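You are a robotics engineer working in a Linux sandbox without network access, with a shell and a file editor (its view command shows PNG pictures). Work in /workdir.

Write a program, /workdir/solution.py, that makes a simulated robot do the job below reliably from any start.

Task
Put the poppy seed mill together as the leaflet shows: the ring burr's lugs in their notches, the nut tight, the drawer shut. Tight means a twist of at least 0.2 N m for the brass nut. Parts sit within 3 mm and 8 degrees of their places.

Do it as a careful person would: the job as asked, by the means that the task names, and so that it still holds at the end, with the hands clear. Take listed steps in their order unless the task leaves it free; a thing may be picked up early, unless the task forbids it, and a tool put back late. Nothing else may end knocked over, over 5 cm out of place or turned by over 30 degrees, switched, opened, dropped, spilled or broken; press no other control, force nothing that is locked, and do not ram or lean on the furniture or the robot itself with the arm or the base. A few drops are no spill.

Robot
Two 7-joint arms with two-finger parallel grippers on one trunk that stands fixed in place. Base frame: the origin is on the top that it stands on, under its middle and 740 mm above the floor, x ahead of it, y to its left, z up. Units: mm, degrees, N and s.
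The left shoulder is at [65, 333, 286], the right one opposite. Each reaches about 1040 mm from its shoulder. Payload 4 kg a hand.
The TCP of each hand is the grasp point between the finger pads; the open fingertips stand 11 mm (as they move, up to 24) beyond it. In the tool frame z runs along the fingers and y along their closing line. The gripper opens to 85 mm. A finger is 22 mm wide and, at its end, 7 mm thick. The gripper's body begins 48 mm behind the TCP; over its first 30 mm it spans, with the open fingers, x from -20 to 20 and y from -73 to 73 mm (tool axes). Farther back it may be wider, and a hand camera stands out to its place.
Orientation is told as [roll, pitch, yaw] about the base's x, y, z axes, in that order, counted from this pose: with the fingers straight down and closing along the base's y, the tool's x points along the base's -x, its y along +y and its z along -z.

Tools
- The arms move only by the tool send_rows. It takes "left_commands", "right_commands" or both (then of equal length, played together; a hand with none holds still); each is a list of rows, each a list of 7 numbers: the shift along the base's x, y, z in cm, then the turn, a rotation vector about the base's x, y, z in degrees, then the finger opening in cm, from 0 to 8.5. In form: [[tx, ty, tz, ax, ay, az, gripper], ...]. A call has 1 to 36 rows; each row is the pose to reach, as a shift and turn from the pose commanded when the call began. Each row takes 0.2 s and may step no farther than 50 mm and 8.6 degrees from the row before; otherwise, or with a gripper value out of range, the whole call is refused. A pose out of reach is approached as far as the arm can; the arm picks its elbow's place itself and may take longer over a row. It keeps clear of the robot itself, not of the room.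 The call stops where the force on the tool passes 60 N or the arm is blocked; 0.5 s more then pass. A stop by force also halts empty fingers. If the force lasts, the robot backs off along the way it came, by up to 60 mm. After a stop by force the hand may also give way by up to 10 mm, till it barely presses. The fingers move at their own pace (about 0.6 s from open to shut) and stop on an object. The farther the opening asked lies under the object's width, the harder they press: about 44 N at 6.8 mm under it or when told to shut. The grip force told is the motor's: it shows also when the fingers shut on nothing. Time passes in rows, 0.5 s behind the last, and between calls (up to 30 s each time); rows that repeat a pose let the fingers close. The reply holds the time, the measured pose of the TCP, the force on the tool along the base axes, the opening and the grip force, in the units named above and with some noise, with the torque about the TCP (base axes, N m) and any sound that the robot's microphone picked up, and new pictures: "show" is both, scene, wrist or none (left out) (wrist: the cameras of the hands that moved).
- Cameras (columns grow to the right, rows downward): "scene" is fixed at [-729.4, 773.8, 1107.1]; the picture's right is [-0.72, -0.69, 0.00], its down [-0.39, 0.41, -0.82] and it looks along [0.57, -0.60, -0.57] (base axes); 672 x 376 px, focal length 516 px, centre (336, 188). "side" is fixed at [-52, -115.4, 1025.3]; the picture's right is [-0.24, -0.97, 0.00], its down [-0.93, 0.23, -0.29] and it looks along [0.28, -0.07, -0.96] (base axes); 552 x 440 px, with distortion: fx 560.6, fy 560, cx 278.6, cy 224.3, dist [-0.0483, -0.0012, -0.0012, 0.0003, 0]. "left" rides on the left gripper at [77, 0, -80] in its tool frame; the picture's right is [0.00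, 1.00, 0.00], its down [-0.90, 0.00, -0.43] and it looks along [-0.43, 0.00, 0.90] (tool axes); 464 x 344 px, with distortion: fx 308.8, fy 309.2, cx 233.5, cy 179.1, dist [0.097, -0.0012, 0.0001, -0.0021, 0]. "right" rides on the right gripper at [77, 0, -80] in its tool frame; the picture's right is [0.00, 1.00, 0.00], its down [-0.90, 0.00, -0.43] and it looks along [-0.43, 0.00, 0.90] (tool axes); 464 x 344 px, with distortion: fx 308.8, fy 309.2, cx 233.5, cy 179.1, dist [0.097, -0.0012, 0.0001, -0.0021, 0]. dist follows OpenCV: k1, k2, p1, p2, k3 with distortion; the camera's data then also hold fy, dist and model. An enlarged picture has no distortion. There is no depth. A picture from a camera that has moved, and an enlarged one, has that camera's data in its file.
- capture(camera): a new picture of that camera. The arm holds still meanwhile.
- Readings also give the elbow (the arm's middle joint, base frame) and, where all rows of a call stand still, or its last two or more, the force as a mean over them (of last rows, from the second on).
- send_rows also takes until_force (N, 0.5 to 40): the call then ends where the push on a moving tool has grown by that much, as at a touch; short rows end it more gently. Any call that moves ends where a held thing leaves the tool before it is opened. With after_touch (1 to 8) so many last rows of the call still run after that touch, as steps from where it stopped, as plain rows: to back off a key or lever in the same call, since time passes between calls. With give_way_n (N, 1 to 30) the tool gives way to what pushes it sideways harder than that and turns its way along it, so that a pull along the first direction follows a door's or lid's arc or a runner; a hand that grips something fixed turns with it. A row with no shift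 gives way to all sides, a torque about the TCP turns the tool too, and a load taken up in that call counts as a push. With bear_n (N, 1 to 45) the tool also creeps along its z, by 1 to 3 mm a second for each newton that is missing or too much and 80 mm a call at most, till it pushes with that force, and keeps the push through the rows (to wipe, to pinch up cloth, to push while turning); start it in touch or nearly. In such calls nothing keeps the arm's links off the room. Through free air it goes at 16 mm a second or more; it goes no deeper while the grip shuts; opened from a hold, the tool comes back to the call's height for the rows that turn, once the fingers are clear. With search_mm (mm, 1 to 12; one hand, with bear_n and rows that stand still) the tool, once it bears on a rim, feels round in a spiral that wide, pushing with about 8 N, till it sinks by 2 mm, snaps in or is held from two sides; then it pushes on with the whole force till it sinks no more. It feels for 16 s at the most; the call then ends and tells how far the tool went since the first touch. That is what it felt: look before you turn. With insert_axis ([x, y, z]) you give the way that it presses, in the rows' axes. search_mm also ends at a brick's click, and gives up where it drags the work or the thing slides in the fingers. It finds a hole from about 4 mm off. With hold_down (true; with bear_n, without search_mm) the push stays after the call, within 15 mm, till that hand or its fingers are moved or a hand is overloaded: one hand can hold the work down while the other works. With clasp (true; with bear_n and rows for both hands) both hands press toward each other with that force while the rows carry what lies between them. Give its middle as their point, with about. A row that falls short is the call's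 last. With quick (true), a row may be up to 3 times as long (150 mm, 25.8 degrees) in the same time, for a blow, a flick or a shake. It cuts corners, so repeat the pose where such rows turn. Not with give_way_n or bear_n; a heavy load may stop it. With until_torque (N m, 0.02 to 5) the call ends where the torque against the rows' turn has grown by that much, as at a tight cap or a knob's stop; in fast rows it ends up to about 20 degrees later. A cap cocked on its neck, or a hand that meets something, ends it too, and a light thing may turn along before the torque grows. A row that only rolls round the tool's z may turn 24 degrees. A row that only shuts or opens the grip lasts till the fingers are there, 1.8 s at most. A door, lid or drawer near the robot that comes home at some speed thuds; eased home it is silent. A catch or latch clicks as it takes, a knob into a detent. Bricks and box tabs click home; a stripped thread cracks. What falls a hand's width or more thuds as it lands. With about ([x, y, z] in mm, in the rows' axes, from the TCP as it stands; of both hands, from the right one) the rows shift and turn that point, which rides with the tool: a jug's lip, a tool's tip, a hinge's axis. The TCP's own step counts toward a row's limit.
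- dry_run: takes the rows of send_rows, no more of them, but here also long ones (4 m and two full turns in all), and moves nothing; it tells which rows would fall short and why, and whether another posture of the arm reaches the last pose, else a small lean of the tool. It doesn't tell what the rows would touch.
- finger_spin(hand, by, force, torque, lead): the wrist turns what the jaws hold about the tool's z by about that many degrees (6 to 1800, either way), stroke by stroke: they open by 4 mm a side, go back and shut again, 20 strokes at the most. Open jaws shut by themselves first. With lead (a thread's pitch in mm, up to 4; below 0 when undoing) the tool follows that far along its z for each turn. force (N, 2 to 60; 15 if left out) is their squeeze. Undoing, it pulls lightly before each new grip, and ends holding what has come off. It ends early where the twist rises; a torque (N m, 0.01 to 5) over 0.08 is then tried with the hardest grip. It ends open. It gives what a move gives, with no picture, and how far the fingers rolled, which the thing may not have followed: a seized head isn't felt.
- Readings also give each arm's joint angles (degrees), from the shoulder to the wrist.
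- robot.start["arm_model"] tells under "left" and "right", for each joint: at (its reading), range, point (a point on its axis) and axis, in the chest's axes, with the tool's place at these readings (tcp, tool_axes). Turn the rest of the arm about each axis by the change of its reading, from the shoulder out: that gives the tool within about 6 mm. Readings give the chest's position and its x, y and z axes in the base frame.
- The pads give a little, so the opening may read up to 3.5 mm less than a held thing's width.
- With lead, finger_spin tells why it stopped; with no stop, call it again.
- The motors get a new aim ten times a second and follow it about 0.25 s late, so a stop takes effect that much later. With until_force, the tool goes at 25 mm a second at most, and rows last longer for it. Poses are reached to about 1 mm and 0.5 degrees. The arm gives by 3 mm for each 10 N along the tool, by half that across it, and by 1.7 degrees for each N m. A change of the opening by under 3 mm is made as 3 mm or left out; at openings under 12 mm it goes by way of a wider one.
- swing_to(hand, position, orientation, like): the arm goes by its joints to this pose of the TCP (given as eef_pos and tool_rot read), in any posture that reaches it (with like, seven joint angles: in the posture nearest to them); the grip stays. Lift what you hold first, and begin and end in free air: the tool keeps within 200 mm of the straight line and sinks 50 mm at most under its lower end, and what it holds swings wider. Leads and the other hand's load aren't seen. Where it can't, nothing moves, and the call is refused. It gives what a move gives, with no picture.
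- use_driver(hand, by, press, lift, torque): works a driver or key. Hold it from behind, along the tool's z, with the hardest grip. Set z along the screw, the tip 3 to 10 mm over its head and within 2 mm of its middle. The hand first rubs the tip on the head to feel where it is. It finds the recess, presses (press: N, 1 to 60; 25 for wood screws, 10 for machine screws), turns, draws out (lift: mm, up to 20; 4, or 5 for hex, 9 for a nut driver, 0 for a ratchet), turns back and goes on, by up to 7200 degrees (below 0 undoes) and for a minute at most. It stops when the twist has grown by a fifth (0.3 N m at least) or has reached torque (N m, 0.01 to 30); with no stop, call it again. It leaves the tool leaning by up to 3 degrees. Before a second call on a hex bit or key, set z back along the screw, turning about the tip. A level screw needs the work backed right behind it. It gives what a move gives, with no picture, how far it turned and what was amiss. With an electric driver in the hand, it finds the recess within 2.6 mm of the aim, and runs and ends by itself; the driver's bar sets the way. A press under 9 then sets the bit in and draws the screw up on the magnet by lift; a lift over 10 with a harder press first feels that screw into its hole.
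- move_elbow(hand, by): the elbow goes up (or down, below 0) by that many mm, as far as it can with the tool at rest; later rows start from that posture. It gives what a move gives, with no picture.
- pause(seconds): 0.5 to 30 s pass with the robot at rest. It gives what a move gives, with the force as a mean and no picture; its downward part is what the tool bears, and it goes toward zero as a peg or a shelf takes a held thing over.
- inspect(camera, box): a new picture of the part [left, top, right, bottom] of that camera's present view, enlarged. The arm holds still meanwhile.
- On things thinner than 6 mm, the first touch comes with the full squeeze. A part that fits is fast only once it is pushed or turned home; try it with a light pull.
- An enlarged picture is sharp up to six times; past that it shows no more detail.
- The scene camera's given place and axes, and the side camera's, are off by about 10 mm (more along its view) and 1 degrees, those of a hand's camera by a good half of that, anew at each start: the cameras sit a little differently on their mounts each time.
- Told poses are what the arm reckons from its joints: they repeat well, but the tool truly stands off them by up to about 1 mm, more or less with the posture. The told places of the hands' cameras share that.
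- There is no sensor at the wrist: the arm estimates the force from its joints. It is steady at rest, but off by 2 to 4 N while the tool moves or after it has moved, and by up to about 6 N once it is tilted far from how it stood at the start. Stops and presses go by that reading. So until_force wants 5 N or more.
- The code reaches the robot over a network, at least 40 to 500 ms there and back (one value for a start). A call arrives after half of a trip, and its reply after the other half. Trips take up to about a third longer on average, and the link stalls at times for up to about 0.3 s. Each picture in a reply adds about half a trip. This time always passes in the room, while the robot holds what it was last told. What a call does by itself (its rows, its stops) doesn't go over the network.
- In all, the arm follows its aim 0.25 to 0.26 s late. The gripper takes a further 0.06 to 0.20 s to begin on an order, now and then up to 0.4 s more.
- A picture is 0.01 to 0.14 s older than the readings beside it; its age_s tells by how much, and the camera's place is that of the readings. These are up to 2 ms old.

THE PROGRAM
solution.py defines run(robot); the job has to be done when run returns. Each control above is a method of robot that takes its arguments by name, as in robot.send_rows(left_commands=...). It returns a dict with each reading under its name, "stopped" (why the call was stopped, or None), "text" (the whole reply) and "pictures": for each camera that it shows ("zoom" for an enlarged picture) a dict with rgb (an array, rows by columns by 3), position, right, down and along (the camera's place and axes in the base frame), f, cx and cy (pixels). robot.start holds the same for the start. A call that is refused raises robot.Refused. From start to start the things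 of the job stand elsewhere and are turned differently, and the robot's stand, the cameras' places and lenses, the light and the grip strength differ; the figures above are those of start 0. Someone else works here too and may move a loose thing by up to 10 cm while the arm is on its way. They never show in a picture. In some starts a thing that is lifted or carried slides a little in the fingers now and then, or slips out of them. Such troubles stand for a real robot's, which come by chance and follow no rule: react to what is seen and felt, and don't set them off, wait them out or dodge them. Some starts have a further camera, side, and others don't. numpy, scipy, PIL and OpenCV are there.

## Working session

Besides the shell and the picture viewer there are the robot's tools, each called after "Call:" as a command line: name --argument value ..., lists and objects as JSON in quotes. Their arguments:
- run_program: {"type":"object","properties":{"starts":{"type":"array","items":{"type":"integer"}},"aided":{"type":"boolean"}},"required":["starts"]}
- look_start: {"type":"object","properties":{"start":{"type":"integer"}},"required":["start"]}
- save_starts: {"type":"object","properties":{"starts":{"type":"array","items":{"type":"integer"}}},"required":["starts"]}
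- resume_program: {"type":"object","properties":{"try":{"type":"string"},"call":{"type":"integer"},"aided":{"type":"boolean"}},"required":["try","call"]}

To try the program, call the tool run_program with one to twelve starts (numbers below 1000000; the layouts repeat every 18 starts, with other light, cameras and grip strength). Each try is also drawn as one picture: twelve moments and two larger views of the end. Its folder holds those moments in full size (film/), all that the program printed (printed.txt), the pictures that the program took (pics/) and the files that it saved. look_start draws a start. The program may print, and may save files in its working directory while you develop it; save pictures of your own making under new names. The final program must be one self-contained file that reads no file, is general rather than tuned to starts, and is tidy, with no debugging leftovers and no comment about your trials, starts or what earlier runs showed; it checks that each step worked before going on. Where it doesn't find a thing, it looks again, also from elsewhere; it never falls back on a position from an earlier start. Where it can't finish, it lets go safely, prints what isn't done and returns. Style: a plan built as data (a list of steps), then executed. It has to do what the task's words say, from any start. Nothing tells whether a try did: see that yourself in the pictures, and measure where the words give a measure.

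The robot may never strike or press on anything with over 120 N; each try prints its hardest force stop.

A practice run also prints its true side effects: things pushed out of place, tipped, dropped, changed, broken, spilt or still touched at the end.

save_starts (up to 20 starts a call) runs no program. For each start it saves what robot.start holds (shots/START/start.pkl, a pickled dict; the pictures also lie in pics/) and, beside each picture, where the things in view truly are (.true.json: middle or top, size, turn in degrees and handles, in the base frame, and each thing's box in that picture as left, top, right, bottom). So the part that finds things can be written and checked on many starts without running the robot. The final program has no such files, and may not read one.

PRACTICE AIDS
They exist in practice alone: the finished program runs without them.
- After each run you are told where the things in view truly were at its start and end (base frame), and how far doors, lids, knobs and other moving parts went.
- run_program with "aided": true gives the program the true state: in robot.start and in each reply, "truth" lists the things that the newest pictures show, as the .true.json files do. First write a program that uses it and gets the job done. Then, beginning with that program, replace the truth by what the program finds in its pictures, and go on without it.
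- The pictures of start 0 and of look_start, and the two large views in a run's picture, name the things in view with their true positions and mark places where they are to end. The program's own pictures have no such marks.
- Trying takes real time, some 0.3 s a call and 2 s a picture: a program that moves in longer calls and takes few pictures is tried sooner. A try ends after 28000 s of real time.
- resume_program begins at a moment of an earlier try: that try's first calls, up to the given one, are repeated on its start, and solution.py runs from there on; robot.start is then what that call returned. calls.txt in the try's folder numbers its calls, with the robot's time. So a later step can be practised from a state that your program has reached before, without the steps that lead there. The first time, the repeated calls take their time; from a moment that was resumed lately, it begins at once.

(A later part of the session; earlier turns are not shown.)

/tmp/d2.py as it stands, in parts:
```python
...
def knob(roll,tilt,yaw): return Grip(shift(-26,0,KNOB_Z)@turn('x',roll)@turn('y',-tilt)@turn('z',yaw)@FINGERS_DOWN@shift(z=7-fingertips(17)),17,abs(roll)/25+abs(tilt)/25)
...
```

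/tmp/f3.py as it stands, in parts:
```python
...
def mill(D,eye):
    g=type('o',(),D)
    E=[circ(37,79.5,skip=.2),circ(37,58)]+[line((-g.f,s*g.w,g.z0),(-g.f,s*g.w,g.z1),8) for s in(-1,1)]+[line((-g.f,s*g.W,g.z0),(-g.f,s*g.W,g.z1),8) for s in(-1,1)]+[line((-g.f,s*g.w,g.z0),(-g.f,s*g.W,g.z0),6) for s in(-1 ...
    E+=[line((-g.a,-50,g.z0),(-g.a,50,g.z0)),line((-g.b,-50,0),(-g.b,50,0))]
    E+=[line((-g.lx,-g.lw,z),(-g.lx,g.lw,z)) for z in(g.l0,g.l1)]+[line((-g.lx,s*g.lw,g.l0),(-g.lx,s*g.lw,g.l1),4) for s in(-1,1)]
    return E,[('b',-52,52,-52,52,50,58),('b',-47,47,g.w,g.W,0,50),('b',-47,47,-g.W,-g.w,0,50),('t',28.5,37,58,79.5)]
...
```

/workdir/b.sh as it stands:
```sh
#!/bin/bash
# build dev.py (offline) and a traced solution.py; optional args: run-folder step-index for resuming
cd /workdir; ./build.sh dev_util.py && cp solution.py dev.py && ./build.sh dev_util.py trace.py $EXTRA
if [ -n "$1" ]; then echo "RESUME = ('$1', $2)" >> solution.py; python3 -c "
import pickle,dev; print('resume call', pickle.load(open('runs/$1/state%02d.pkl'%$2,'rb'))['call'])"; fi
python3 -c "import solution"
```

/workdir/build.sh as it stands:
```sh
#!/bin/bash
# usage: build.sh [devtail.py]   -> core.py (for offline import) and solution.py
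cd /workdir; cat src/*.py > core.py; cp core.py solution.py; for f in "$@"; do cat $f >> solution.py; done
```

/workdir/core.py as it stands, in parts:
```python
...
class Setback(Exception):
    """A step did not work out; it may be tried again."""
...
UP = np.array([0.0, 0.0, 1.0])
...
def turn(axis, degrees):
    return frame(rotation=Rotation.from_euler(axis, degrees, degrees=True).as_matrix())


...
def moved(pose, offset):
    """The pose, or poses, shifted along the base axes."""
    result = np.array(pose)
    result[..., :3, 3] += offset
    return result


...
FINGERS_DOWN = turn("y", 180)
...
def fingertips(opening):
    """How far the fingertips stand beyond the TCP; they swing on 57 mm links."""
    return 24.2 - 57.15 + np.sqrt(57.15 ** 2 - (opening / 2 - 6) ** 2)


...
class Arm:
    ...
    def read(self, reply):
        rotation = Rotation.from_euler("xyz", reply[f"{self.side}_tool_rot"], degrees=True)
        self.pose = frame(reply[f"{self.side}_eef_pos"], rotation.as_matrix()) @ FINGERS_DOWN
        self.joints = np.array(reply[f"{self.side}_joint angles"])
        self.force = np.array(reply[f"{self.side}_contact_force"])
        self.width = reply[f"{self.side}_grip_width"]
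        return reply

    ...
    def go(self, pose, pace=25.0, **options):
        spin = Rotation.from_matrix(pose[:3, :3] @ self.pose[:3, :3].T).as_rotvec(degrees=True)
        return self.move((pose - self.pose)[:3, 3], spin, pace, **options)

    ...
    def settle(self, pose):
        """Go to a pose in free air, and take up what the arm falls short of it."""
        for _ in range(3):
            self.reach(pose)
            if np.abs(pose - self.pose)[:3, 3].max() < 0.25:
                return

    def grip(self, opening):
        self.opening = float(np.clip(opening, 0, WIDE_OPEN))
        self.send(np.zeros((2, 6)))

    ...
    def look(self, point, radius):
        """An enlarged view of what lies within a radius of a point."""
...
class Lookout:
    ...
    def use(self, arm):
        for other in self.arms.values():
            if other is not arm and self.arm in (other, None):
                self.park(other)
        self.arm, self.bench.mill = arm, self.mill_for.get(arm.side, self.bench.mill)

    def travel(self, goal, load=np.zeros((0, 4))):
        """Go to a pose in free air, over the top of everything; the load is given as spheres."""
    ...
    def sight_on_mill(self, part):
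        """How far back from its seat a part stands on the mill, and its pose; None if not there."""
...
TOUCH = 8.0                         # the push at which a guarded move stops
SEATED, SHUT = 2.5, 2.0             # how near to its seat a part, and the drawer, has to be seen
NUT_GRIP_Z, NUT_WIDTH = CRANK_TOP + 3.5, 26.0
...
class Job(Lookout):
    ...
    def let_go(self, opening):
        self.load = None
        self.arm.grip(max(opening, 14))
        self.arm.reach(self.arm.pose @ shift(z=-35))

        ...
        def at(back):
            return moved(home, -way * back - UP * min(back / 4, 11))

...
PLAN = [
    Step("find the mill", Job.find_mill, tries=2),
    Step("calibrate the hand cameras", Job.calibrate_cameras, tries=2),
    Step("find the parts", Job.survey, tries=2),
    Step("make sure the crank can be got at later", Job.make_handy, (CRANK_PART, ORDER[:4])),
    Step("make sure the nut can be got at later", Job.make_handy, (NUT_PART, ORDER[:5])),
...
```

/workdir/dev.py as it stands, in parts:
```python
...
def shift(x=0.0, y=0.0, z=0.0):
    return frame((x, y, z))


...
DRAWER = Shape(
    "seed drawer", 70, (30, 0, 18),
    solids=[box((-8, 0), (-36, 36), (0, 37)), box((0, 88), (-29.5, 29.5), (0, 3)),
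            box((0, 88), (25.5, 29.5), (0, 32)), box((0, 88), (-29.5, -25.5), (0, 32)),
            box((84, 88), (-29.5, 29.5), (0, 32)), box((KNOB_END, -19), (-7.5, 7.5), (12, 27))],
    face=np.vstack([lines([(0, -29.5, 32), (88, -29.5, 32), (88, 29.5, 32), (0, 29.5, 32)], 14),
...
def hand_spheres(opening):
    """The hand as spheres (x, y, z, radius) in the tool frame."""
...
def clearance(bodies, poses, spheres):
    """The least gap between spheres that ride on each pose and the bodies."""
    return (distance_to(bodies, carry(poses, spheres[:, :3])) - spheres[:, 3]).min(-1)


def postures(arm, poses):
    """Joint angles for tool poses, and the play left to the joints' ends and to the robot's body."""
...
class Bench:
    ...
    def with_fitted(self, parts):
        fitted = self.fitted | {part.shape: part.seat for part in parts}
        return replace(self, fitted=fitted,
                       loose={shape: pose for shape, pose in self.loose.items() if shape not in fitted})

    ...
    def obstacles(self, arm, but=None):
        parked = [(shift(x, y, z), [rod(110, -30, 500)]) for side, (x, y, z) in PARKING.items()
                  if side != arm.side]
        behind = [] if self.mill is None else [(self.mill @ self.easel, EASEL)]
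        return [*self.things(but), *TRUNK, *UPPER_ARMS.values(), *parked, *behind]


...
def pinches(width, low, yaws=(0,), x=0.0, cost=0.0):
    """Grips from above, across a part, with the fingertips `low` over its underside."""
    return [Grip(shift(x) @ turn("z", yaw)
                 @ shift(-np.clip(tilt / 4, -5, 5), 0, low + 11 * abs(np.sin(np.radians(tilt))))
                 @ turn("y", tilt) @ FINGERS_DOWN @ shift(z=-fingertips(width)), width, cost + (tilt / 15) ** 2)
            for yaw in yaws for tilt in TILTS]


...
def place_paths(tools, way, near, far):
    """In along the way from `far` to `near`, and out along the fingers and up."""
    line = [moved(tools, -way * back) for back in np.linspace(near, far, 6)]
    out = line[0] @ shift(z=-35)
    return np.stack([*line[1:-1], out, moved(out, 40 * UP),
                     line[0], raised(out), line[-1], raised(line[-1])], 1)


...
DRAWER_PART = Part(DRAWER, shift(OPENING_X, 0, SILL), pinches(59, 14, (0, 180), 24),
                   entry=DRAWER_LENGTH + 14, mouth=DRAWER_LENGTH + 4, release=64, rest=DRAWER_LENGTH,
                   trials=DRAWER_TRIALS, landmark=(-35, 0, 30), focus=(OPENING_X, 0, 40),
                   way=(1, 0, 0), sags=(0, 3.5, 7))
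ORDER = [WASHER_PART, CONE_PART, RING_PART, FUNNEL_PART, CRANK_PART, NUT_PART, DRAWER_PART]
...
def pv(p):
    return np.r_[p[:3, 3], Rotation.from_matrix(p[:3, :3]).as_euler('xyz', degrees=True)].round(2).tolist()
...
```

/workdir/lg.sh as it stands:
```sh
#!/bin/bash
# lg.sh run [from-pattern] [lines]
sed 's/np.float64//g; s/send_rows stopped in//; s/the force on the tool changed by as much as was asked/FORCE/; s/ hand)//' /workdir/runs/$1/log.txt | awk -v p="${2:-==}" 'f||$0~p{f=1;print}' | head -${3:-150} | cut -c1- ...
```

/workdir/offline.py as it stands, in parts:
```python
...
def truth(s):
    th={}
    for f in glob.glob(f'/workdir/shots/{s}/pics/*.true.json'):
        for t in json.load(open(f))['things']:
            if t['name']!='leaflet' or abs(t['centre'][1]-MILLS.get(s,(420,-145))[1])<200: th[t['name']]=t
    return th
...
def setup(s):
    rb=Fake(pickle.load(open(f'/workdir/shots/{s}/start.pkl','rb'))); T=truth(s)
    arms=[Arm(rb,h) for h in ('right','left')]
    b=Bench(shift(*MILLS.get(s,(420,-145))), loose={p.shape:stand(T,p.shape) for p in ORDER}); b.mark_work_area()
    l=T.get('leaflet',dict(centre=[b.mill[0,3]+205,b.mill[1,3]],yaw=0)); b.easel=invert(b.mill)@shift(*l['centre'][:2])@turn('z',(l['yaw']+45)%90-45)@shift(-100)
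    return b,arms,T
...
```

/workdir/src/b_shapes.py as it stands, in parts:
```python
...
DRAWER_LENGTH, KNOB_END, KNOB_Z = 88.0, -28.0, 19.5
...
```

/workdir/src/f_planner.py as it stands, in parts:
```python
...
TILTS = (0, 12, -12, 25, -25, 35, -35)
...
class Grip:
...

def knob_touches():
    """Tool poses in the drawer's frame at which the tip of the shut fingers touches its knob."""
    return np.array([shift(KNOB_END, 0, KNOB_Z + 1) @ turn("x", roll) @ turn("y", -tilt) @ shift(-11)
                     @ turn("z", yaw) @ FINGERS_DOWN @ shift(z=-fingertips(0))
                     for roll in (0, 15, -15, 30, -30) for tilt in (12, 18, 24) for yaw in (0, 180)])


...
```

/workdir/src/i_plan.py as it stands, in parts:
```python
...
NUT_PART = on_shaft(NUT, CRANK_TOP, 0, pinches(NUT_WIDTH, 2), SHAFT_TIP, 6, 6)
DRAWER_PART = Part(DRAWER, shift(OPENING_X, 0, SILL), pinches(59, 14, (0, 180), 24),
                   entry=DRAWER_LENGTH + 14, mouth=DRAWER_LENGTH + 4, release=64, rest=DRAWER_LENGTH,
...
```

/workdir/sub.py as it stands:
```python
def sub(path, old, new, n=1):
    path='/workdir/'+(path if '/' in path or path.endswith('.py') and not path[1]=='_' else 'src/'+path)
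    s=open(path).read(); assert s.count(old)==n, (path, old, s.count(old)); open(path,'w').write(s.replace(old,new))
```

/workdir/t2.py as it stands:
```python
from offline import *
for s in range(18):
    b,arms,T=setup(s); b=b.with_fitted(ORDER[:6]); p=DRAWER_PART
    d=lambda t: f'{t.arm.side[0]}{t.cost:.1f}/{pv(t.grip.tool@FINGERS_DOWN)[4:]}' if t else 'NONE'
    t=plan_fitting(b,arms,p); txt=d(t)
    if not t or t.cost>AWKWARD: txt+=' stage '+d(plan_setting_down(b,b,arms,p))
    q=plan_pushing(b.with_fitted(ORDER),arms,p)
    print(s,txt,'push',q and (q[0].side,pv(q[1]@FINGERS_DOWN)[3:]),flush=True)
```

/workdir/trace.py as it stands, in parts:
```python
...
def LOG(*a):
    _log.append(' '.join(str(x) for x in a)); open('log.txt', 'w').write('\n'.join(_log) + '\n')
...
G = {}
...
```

```bash
cd /workdir; cat > t3.py <<'E'
from offline import *
import dev
for s in (6,11,13,17):
    b,arms,T=setup(s); b=b.with_fitted(ORDER[:6]); p=DRAWER_PART
    print(s,b.mill[:2,3],pv(b.loose[DRAWER]))
    for arm in arms:
      for yaw in (0,180):
        out=[]
        for tilt in (-25,-12,-6,0,6,12,18):
            dev.TILTS=(tilt if yaw==0 else -tilt,)
            g=pinches(59,17,(yaw,),22)[0]
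            paths=place_paths((b.mill@p.seat@shift(z=3)@g.tool)[None],np.array([1.,0,0]),72,98)
            gap=clearance(b.obstacles(arm,DRAWER),paths,hand_spheres(68)).min(1)[0]
            j,m=postures(arm,paths[0,-4:]); out.append(f'{tilt}: g{gap:.0f} m{m.round().astype(int).tolist()}')
        print('  ',arm.side[0],yaw,' '.join(out))
E
python3 t3.py
```

```text
6 [ 420. -345.] [148.0, -443.0, 0.0, 0.0, 0.0, 0.0]
   r 0 -25: g23 m[-22, 3, -99, 2] -12: g13 m[-7, 1, -12, 1] -6: g8 m[-1, -1, -6, 0] 0: g2 m[-1, -1, -1, -1] 6: g-2 m[-3, -2, -3, -2] 12: g-7 m[-3, -2, -3, -2] 18: g-14 m[-3, -3, -3, -3]
   r 180 -25: g23 m[-22, 3, -99, 2] -12: g12 m[-7, 14, -12, 12] -6: g1 m[-1, 19, -99, 16] 0: g-9 m[5, 23, 0, 20] 6: g-15 m[11, 28, 6, 24] 12: g-18 m[16, 33, 12, 28] 18: g-15 m[22, 38, 17, 32]
   l 0 -25: g23 m[5, -6, -14, -14] -12: g13 m[31, -99, 35, -99] -6: g8 m[25, -99, 30, -99] 0: g2 m[16, -99, 23, -99] 6: g-2 m[-99, -99, 13, -99] 12: g-7 m[-99, -99, -99, -99] 18: g-14 m[-99, -99, -99, -99]
   l 180 -25: g23 m[5, -6, -14, -14] -12: g12 m[31, -99, 35, -99] -6: g1 m[25, -99, 30, -99] 0: g-9 m[16, -99, 23, -99] 6: g-15 m[-99, -99, 13, -99] 12: g-18 m[-99, -99, -99, -99] 18: g-15 m[-99, -99, -99, -99]
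11 [ 420. -445.] [217.05, -267.04, 0.0, 0.0, 0.0, -127.0]
   r 0 -25: g28 m[-13, 7, -16, 7] -12: g13 m[-1, 17, -5, 16] -6: g8 m[4, 22, 0, 20] 0: g2 m[9, 19, 5, 21] 6: g-2 m[12, 15, 10, 17] 12: g-7 m[8, 13, 9, 14] 18: g-14 m[6, 11, 6, 12]
   r 180 -25: g25 m[-13, 7, -16, 7] -12: g12 m[-2, 17, -5, 16] -6: g1 m[4, 22, 0, 20] 0: g-9 m[9, 27, 5, 23] 6: g-15 m[14, 31, 10, 27] 12: g-18 m[20, 36, 15, 31] 18: g-15 m[25, 40, 21, 35]
   l 0 -25: g24 m[-99, -99, -99, -99] -12: g13 m[-99, -99, -99, -99] -6: g8 m[-99, -99, -99, -99] 0: g2 m[-99, -99, -99, -99] 6: g-2 m[-99, -99, -99, -99] 12: g-7 m[-99, -99, -99, -99] 18: g-14 m[-99, -99, -99, -99]
   l 180 -25: g24 m[-99, -99, -99, -99] -12: g12 m[-99, -99, -99, -99] -6: g1 m[-99, -99, -99, -99] 0: g-9 m[-99, -99, -99, -99] 6: g-15 m[-99, -99, -99, -99] 12: g-18 m[-99, -99, -99, -99] 18: g-15 m[-99, -99, -99, -99]
13 [ 420. -245.] [327.21, -179.46, 0.0, 0.0, 0.0, -100.0]
   r 0 -25: g28 m[-16, 6, -21, 5] -12: g13 m[-4, 16, -8, 14] -6: g8 m[2, 17, -2, 18] 0: g2 m[7, 13, 3, 15] 6: g-2 m[7, 10, 8, 11] 12: g-7 m[5, 8, 5, 9] 18: g-14 m[3, 6, 3, 7]
   r 180 -25: g25 m[-16, 6, -21, 5] -12: g12 m[-4, 16, -8, 14] -6: g1 m[2, 20, -2, 18] 0: g-9 m[7, 25, 3, 22] 6: g-15 m[13, 30, 8, 26] 12: g-18 m[18, 35, 14, 30] 18: g-15 m[24, 39, 19, 33]
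   l 0 -25: g28 m[30, 20, 13, 13] -12: g13 m[64, 39, 61, 39] -6: g8 m[60, 34, 62, 36] 0: g2 m[56, 29, 58, 31] 6: g-2 m[51, 23, 53, 27] 12: g-7 m[45, 17, 47, 21] 18: g-14 m[38, 8, 41, 16]
   l 180 -25: g25 m[30, 20, 13, 13] -12: g12 m[64, 39, 61, 39] -6: g1 m[60, 34, 62, 36] 0: g-9 m[56, 29, 58, 31] 6: g-15 m[51, 23, 53, 27] 12: g-18 m[45, 17, 47, 21] 18: g-15 m[38, 8, 41, 16]
17 [ 320. -145.] [118.27, 43.84, 0.0, 0.0, 0.0, -106.0]
   r 0 -25: g28 m[-10, 10, -10, 10] -12: g13 m[-5, 16, -6, 15] -6: g8 m[-1, 18, -4, 17] 0: g2 m[2, 21, -1, 19] 6: g-2 m[6, 24, 3, 22] 12: g-7 m[10, 28, 7, 24] 18: g-14 m[13, 25, 11, 26]
   r 180 -25: g25 m[-10, 10, -10, 10] -12: g12 m[-5, 16, -6, 15] -6: g1 m[-1, 18, -4, 17] 0: g-9 m[2, 21, -1, 19] 6: g-15 m[6, 24, 3, 22] 12: g-18 m[10, 28, 7, 24] 18: g-15 m[14, 31, 11, 26]
   l 0 -25: g28 m[45, 51, 45, 51] -12: g13 m[47, 51, 46, 50] -6: g8 m[49, 49, 47, 49] 0: g2 m[51, 46, 49, 47] 6: g-2 m[53, 43, 51, 44] 12: g-7 m[50, 39, 52, 41] 18: g-14 m[44, 35, 46, 38]
   l 180 -25: g25 m[45, 51, 45, 51] -12: g12 m[47, 51, 46, 50] -6: g1 m[49, 49, 47, 49] 0: g-9 m[51, 46, 49, 47] 6: g-15 m[53, 43, 51, 44] 12: g-18 m[56, 39, 54, 41] 18: g-15 m[59, 35, 56, 38]
```

```bash
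cd /workdir; cat > e1.py <<'E'
from sub import sub
sub('f_planner.py','''def knob_touches():''','''def plate_pinches():
    """Grips on the top of the drawer's front plate, just clear of its knob."""
    return [Grip(shift(-4, 0, KNOB_Z) @ turn("x", tilt) @ turn("z", yaw) @ FINGERS_DOWN
                 @ shift(z=-10.5 - fingertips(8)), 8.0, 2 + (tilt / 25) ** 2)
            for yaw in (90, 270) for tilt in TILTS]


def knob_touches():''')
sub('i_plan.py','pinches(59, 14, (0, 180), 24),','pinches(59, 14, (0, 180), 24) + plate_pinches(),')
E
python3 e1.py && ./b.sh && sed -i 's/\[4:\]}/[3:]}/' t2.py && python3 t2.py
```

```text
0 r3.5/[0.0, -25.0, -90.0] push ('left', [0.0, -18.0, 0.0])
1 l1.4/[0.0, -12.0, 0.0] push ('left', [0.0, -18.0, 0.0])
2 l1.6/[0.0, -12.0, 0.0] push ('left', [0.0, -18.0, 0.0])
3 l2.0/[0.0, -12.0, 0.0] push ('left', [0.0, -12.0, 0.0])
4 l2.9/[0.0, -12.0, 90.0] push ('left', [0.0, -18.0, 0.0])
5 l2.7/[0.0, -0.0, 90.0] push ('left', [0.0, -18.0, 0.0])
6 r9.1/[0.0, -35.0, 90.0] stage r10.4/[0.0, -25.0, 180.0] push ('left', [31.26, 15.52, -170.77])
7 l1.8/[0.0, -12.0, 0.0] push ('left', [0.0, -18.0, 0.0])
8 l1.6/[0.0, -12.0, 0.0] push ('left', [0.0, -18.0, 0.0])
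9 l2.6/[0.0, -12.0, 0.0] push ('left', [0.0, -18.0, 0.0])
10 l1.4/[0.0, -12.0, 0.0] push ('left', [0.0, -18.0, 0.0])
11 NONE stage l4.6/[0.0, -0.0, 180.0] push ('right', [30.55, -10.37, -6.07])
12 l2.0/[0.0, -12.0, 0.0] push ('left', [0.0, -18.0, 0.0])
13 l3.0/[0.0, -0.0, 90.0] push ('left', [-15.73, -17.37, 4.81])
14 l2.6/[0.0, 12.0, 180.0] push ('left', [0.0, -18.0, 0.0])
15 l2.7/[0.0, -0.0, 90.0] push ('left', [0.0, -18.0, 0.0])
16 l1.5/[0.0, -12.0, 0.0] push ('left', [0.0, -18.0, 0.0])
17 r3.5/[0.0, -25.0, -90.0] push ('left', [0.0, -18.0, 0.0])
```

```bash
cd /workdir; ./lg.sh 027_start109 "set the funnel" 32 | grep -v "^  mill\|^    #" | cut -c1-140| head -22; echo;  ./lg.sh 027_start117 "set the funnel" 22 | cut -c1-140; echo; ./lg.sh 027_start114 "put the crank" 30 | cut -c1-140
```

```text
== #153 t386 set the funnel on the ring burr cpu 56
take #153 t386 brass funnel left cost 0.1 lean 29
  detect 035_l seed drawer None
  detect 035_l brass funnel ([435.4, 24.0, -0.0, 0.0], (0.94))
!! #158 t399 set the funnel on the ring burr: the brass funnel stood elsewhere
take #160 t406 brass funnel left cost 0.1 lean 29
  detect 036_l seed drawer None
  detect 036_l brass funnel ([432.3, 9.5, -0.0, 0.0], (0.9))
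!! #164 t412 set the funnel on the ring burr: the brass funnel stood elsewhere
take #166 t418 brass funnel left cost 0.1 lean 29
  detect 037_l seed drawer None
  detect 037_l brass funnel ([432.7, 9.2, 0.0, 0.0], (0.75))
  detect 038_l brass funnel ([432.7, 9.6, -0.0, 0.0], (0.75))
  taken #177 t440 w 4.8 39.8 in hand [0.7, 0.7, -1.1, 0.1, -0.4, 0.3]
  slide 040_l brass funnel [-0.0, 0.8, 0.0, -0.0, 0.1, 0.0] 0.85 w 4.8
  feel #182 t450 left [-0.2, 0.0, -0.8] part [0.2, -0.3, 165.0, -0.2, 0.2, 45.1] F [1.0, -1.3, -1.1]
  feel #186 t457 left [0.1, 0.0, 0.2] part [-0.0, -0.0, 97.8, -0.1, -0.1, 45.0] F [1.1, -1.1, -0.8]
  slide 041_l brass funnel [-0.3, 0.1, -0.0, 0.1, 0.1, 0.1] 0.86 w 4.8
  feel #192 t464 left [-0.8, 0.4, -10.9] part [1.0, -0.5, 90.6, 0.2, 0.6, 44.8] F [0.7, -1.0, -1.5]
  feel #193 t465 left [0.3, 0.1, -0.2] part [0.4, 0.2, 98.2, 0.0, -0.2, 44.8] F [1.0, -1.1, -2.1]
  slide 043_l brass funnel [-0.2, 0.1, -0.0, -0.3, -0.7, -0.0] 0.87 w 4.8
  feel #199 t472 left [-0.3, 0.5, -3.1] part [0.7, -0.6, 82.2, -0.0, 0.1, 44.9] F [0.2, -1.0, 4.2]

== #149 t334 set the funnel on the ring burr cpu 60
take #149 t334 brass funnel left cost 0.1 lean 29
  detect 034_l seed drawer None
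  detect 034_l brass funnel ([453.5, 19.8, -0.0, 0.0], (0.9))
  detect 035_l brass funnel ([453.4, 19.8, -0.0, 0.0], (0.91))
!! #161 t359 set the funnel on the ring burr: the fingers shut on something else than the brass funnel
take #163 t363 brass funnel left cost 0.6 lean 29
  detect 036_l seed drawer None
  detect 036_l brass funnel ([449.5, 74.4, 0.0, 0.0], (0.74))
!! #167 t370 set the funnel on the ring burr: the brass funnel stood elsewhere
take #169 t376 brass funnel left cost 0.1 lean 29
  detect 037_l seed drawer None
  detect 037_l brass funnel ([449.2, 73.5, -0.0, 0.0], (0.91))
  detect 038_l brass funnel ([449.2, 73.5, -0.0, 0.0], (0.91))
  taken #181 t394 w 4.8 27.0 in hand [0.6, -0.1, -0.8, -0.2, -0.3, 0.1]
  slide 040_l brass funnel [-0.3, 0.1, -0.0, -0.2, -0.4, -0.0] 0.86 w 4.8
  feel #186 t403 left [0.2, -0.3, 0.2] part [-0.0, 0.2, 164.0, 0.0, 0.2, -150.1] F [-0.4, 1.2, -0.3]
  feel #188 t407 left [-0.4, -0.1, -0.0] part [0.2, 0.2, 97.9, 0.0, -0.1, -149.8] F [-1.2, 0.9, -1.8]
  slide 041_l brass funnel [0.4, 0.3, -0.0, -0.2, -0.1, 0.1] 0.86 w 4.8
  mill 042_l [-0.0, -0.7, -0.1, 0.0, 0.0, 0.0]
    #194  row 5 (left: FORCE
  feel #194 t413 left [0.1, -0.4, -13.0] part [0.1, -0.2, 92.1, 0.1, 0.3, -149.9] F [-0.2, 0.8, 0.7]

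== #220 t493 put the crank on the shaft's hexagon cpu 87
take #220 t493 crank right cost 5.3 lean 25
  detect 049_r crank None
  detect 049_r brass nut ([352.2, -325.9, -0.0, 0.0], (0.86))
  detect 049_r seed drawer ([174.4, -441.6, -0.0, -0.7], (0.3))
  detect 050_r crank None
!! #225 t508 put the crank on the shaft's hexagon: the crank is gone from its place
  mill 051_r [0.7, -0.2, 0.0, 0.0, 0.0, -0.0]
  along 051_r crank [0.8, 0.2, 140.4, -0.2, 0.8, -90.7] 0.0
  detect 052_r crank ([228.2, -276.3, 0.0, -61.9], (0.83))
take #234 t533 crank left cost 5.6 lean 25
  detect 053_l brass nut ([344.0, -319.1, 0.0, 0.0], (0.33))
  detect 053_l seed drawer None
  detect 053_l crank ([227.0, -276.8, -0.0, -62.0], (0.93))
  detect 054_l crank ([227.0, -276.7, -0.0, -62.0], (0.95))
  taken #248 t565 w 22.4 36.4 in hand [0.3, -0.2, 0.2, -0.0, 0.0, 0.4]
  slide 056_l crank [0.4, -0.2, -0.0, 0.0, -0.1, 0.1] 0.9 w 22.4
  feel #252 t574 left [0.4, 0.2, 0.4] part [-0.6, -0.3, 163.6, -0.3, -0.1, -90.0] F [-1.0, 1.4, 2.5]
  feel #256 t579 left [0.2, -0.2, 0.1] part [-0.2, 0.0, 143.0, -0.1, -0.3, -90.0] F [-0.3, 1.4, 1.6]
  slide 057_l crank [0.4, -0.2, 0.0, 0.0, -0.1, 0.0] 0.95 w 22.4
  mill 058_l [0.2, 0.0, -0.1, 0.0, 0.0, 0.1]
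  feel #262 t584 left [-0.3, 0.5, -3.4] part [0.5, -0.5, 128.3, -0.1, -0.0, -90.0] F [-2.7, 2.3, 5.7]
  mill 059_l [-0.0, 0.2, -0.0, 0.0, 0.0, 0.0]
  along 059_l crank [0.2, 0.6, 129.5, 0.8, 3.0, -89.5] 0.94
== #267 t595 put the nut on the thread cpu 102
take #267 t595 brass nut left cost 9.6 lean 25
  detect 060_l brass nut ([350.2, -324.3, 0.0, 0.0], (0.95))
  detect 060_l seed drawer None
  detect 061_l brass nut ([350.5, -325.4, 0.0, 0.0], (0.97))
  taken #279 t620 w 25.9 37.1 in hand [0.6, 0.1, -0.4, 0.1, -0.1, 0.2]
```

```bash
cd /workdir; for s in 109 113 117; do ./lg.sh 027_start$s "screw the nut" 400 | awk '/slide the drawer/{exit}1' | grep -v "^    #" | cut -c1-150 | awk 'NR<=3 || NR>9'; done; grep -h "^    #" runs/027_start117/log.txt | tail -32 | head -3 | cut -c1-300
```

```text
== #267 t624 screw the nut tight cpu 75
  roll #276 t644 208 False T [0.27, -0.2, 0.13] F [-4.5, -1.3, 1.2] w 26.4 [420.0, -144.7, 166.9] J [61.0, -83.5]
  roll #283 t662 202 False T [0.02, -0.32, 0.14] F [-0.8, 1.0, 2.0] w 26.0 [419.6, -145.3, 166.5] J [-43.8, -140.5]
  roll #332 t800 206 False T [0.19, -0.4, 0.09] F [-2.7, -2.6, 1.0] w 26.0 [419.7, -145.3, 166.6] J [-53.5, -147.7]
  roll #339 t813 12 True T [0.39, -0.34, 0.03] F [-2.6, -2.7, 0.6] w 26.0 [419.4, -145.0, 167.4] J [-102.0, 45.9]
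  roll #346 t822 10 True T [0.1, -0.26, -0.06] F [-2.9, -2.7, 0.8] w 26.0 [420.0, -145.3, 167.4] J [-100.5, 48.1]
  mill 060_r [0.4, -0.0, -0.0, 0.0, 0.0, -0.0]
  along 060_r brass nut [0.5, 0.1, 141.0, 0.1, -0.8, -0.0] 0.79
== #282 t580 screw the nut tight cpu 82
  roll #291 t598 208 False T [-0.33, -0.13, -0.23] F [-0.5, 4.8, 0.0] w 26.0 [420.0, -144.7, 167.0] J [60.2, -84.4]
  roll #298 t614 202 False T [-0.19, -0.13, 0.06] F [0.5, 4.2, -0.2] w 26.0 [419.9, -145.0, 166.9] J [-43.7, -140.2]
  roll #345 t727 208 False T [-0.14, -0.37, 0.06] F [-1.1, 4.4, -0.5] w 26.4 [420.0, -145.0, 167.5] J [-57.9, -151.1]
  roll #352 t744 206 False T [-0.28, -0.11, 0.14] F [0.7, 2.3, -0.9] w 26.4 [419.9, -144.9, 167.1] J [-54.8, -148.2]
  roll #359 t756 38 True T [-0.24, -0.19, -0.17] F [-0.5, 1.0, -0.7] w 26.4 [420.3, -145.5, 167.5] J [-98.4, 20.3]
  roll #366 t765 15 True T [-0.27, -0.17, -0.07] F [-1.2, 2.2, -0.5] w 26.0 [420.3, -145.2, 167.7] J [-101.4, 42.7]
  mill 060_r [-0.0, 0.1, -0.2, 0.0, 0.0, 0.0]
  along 060_r brass nut [-0.1, 0.2, 140.4, -0.1, -0.1, 0.0] 0.75
== #354 t666 screw the nut tight cpu 92
  roll #363 t686 216 False T [-0.31, -0.32, 0.04] F [1.5, -2.8, 0.9] w 26.3 [419.8, -144.8, 167.2] J [-52.4, 92.8]
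  roll #370 t703 218 False T [0.13, -0.05, -0.11] F [-0.1, 0.4, 0.4] w 26.3 [419.7, -144.8, 167.4] J [15.0, 124.7]
  roll #419 t822 151 True T [0.16, 0.02, 0.0] F [0.7, -0.1, 0.2] w 26.0 [420.0, -145.0, 166.4] J [53.8, 63.2]
  roll #425 t833 57 False T [-0.01, -0.22, -0.1] F [1.1, 1.1, 0.9] w 26.9 [420.3, -144.6, 167.3] J [72.7, -30.1]
  roll #432 t850 224 False T [0.04, -0.07, 0.04] F [2.8, -2.0, 0.1] w 26.3 [420.1, -144.9, 167.5] J [42.8, 137.6]
  roll #439 t865 92 True T [0.11, -0.18, -0.12] F [-0.8, 0.1, 0.8] w 26.3 [419.2, -144.2, 167.3] J [71.0, 5.4]
  roll #444 t875 58 False T [0.08, -0.12, 0.11] F [3.4, -1.9, 0.2] w 26.3 [419.2, -145.0, 167.1] J [77.9, -28.2]
  roll #451 t884 6 True T [-0.05, -0.25, 0.06] F [0.5, -0.3, -0.2] w 26.3 [420.8, -143.3, 167.3] J [86.1, -79.9]
  roll #456 t892 58 False T [-0.08, -0.04, 0.04] F [2.4, -2.3, 0.2] w 26.3 [419.5, -145.0, 166.9] J [79.5, -28.2]
  roll #462 t901 12 True T [0.15, -0.25, -0.2] F [0.8, -1.1, 0.3] w 26.9 [420.9, -143.6, 167.5] J [86.9, -74.1]
  roll #469 t909 7 True T [-0.14, 0.02, -0.13] F [0.2, 0.4, 0.4] w 26.3 [420.4, -144.1, 167.2] J [88.3, -77.9]
  mill 082_l [0.1, -0.4, -0.0, 0.0, 0.0, 0.0]
  along 082_l brass nut [0.3, -0.6, 140.2, -0.6, 0.5, 0.0] 0.81
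    #194 send_rows stopped in row 5 (left hand): the force on the tool changed by as much as was asked
    #201 send_rows stopped in row 6 (left hand): the force on the tool changed by as much as was asked
    #208 send_rows stopped in row 6 (left hand): the force on the tool changed by as much as was asked
```

```bash
cd /workdir; grep -h -B1 -A3 "finger_spin" runs/01[3-9]*/printed.txt | cut -c1-420 | head -40; grep -h "finger_spin" runs/01[3-9]*/calls.txt | cut -c1-250 | head
```

```text
    #1 finger_spin fingers rolled: 360.0 | strokes: 3
spin #1 347.4 [419.3, -145.0, 169.3] [1.2, 1.5, 15.2] F [-0.6, -0.4, 0.4] T [-0.1, -0.22, 0.06] w 40.9 0.1
['stopped', 'text', 'time_s', 'chest position', 'chest axes', 'fingers rolled', 'strokes', 'truth', 'pictures'] None -160.3
{'name': 'brass nut', 'centre': [420.0, -145.0, 152.0], 'size': [27.0, 27.0, 14.0], 'yaw': -23.0, 'tilt': 0, 'foot_top_z': [145.0, 159.0]} {'name': 'crank', 'centre': [420.0, -184.0, 145.0], 'size': [96.0, 23.0, 41.0], 'yaw': -90.0, 'tilt': 5, 'foot_top_z': [120.0, 170.0]}
    #3 finger_spin fingers rolled: 720.0 | strokes: 5
spin #3 406.9 [419.5, -145.2, 165.3] [1.7, 1.0, 15.0] F [0.7, -0.2, 0.3] T [-0.16, -0.21, 0.07] w 40.3 0.2
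['stopped', 'text', 'time_s', 'chest position', 'chest axes', 'fingers rolled', 'strokes', 'truth', 'pictures'] None -160.0
{'name': 'brass nut', 'centre': [420.0, -145.0, 150.0], 'size': [27.0, 27.0, 14.0], 'yaw': -30.0, 'tilt': 0, 'foot_top_z': [143.0, 157.0]} {'name': 'crank', 'centre': [420.0, -184.0, 145.0], 'size': [96.0, 23.0, 41.0], 'yaw': -90.0, 'tilt': 5, 'foot_top_z': [120.0, 170.0]}
    #5 finger_spin fingers rolled: 750.0 | strokes: 5
spin #5 467.4 [420.3, -145.2, 162.5] [1.3, 1.7, -14.8] F [0.7, -0.2, 1.1] T [0.08, 0.08, -0.01] w 39.2 0.1
['stopped', 'text', 'time_s', 'chest position', 'chest axes', 'fingers rolled', 'strokes', 'truth', 'pictures'] None -175.1
{'name': 'brass nut', 'centre': [420.0, -145.0, 148.0], 'size': [27.0, 27.0, 14.0], 'yaw': -60.0, 'tilt': 0, 'foot_top_z': [141.0, 155.0]} {'name': 'crank', 'centre': [420.0, -184.0, 146.0], 'size': [96.0, 23.0, 41.0], 'yaw': -90.0, 'tilt': 4, 'foot_top_z': [123.0, 170.0]}
    #7 finger_spin fingers rolled: 420.0 | strokes: 6 | stopped: the grip shut on nothing
spin #7 537.7 [410.6, -119.2, 155.2] [-2.6, 1.2, -99.5] F [1.5, 0.1, 0.6] T [-0.08, 0.18, 0.0] w 0.0 18.4
['stopped', 'text', 'time_s', 'chest position', 'chest axes', 'fingers rolled', 'strokes', 'truth', 'pictures'] the grip shut on nothing 77.4
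{'name': 'brass nut', 'centre': [420.0, -145.0, 147.0], 'size': [27.0, 27.0, 14.0], 'yaw': -39.0, 'tilt': 0, 'foot_top_z': [140.0, 154.0]} {'name': 'crank', 'centre': [412.0, -182.0, 148.0], 'size': [96.0, 23.0, 41.0], 'yaw': -102.0, 'tilt': 0, 'foot_top_z': [128.0, 169.0]}
--
open [0.04 0.04 0.05 0.04 0.04] (' nut', -42.0, 'crank', -91.0)
    #88 finger_spin fingers rolled: 60.0 | strokes: 1
: [-0.08, -0.01, 0.02]
right_grip_width: 40.9
right_finger_force: 0.0
202 347.4 s finger_spin
204 406.9 s finger_spin
206 467.4 s finger_spin
208 537.7 s finger_spin
396 577.4 s finger_spin
```

```bash
cd /workdir; cat > x1.py <<'E'


def _tighten(self, part):
    grips = []
    for arm in self.ready_arms:
        mill = self.mill_for[arm.side]
        tools = np.array([mill @ shift(z=NUT_GRIP_Z + fingertips(NUT_WIDTH)) @ turn("z", yaw) @ FINGERS_DOWN
                          for yaw in range(0, 360, 10)])
        joints, margins = postures(arm, tools)
        best = np.abs(joints[:, 6] * arm.chain.roll_sense + 70).argmin()
        grips.append((min(margins[best], 30), arm, tools[best]))
    _, arm, tool = max(grips, key=lambda item: item[0])
    self.use(arm)
    arm.grip(NUT_WIDTH + 10)
    self.travel(moved(tool, 45 * UP))
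    arm.go(tool, 5, until_force=TOUCH)
    def spin(by, torque):
        arm.settle(tool)
        j = arm.joints[[2, 6]]
        r = arm.read(self.robot.finger_spin(hand=arm.side, by=by, force=30, torque=torque, lead=0.01))
        arm.look(tool[:3, 3], 60); n = G['tap'].truth.get('brass nut', {})
        LOG('  spin', at(), by, torque, j, arm.joints[[2, 6]], (arm.pose - tool)[:3, 3], arm.width, 'nut', n.get('centre'), n.get('yaw'), 'crank', G['tap'].truth.get('crank', {}).get('yaw'))
        return r['stopped']
    for _ in range(5):
        if spin(900, 0.12): break
    for t in (0.2, 0.3, 0.4, 0.55):
        spin(120, t)
    self.let_go(NUT_WIDTH + 10)
    found = self.sight_on_mill(part)
    if not found or found[0] > SEATED:
        raise Setback("the nut is not down")
PLAN[11].action = _tighten
E
EXTRA=x1.py ./b.sh
```

```text
(no output)
```

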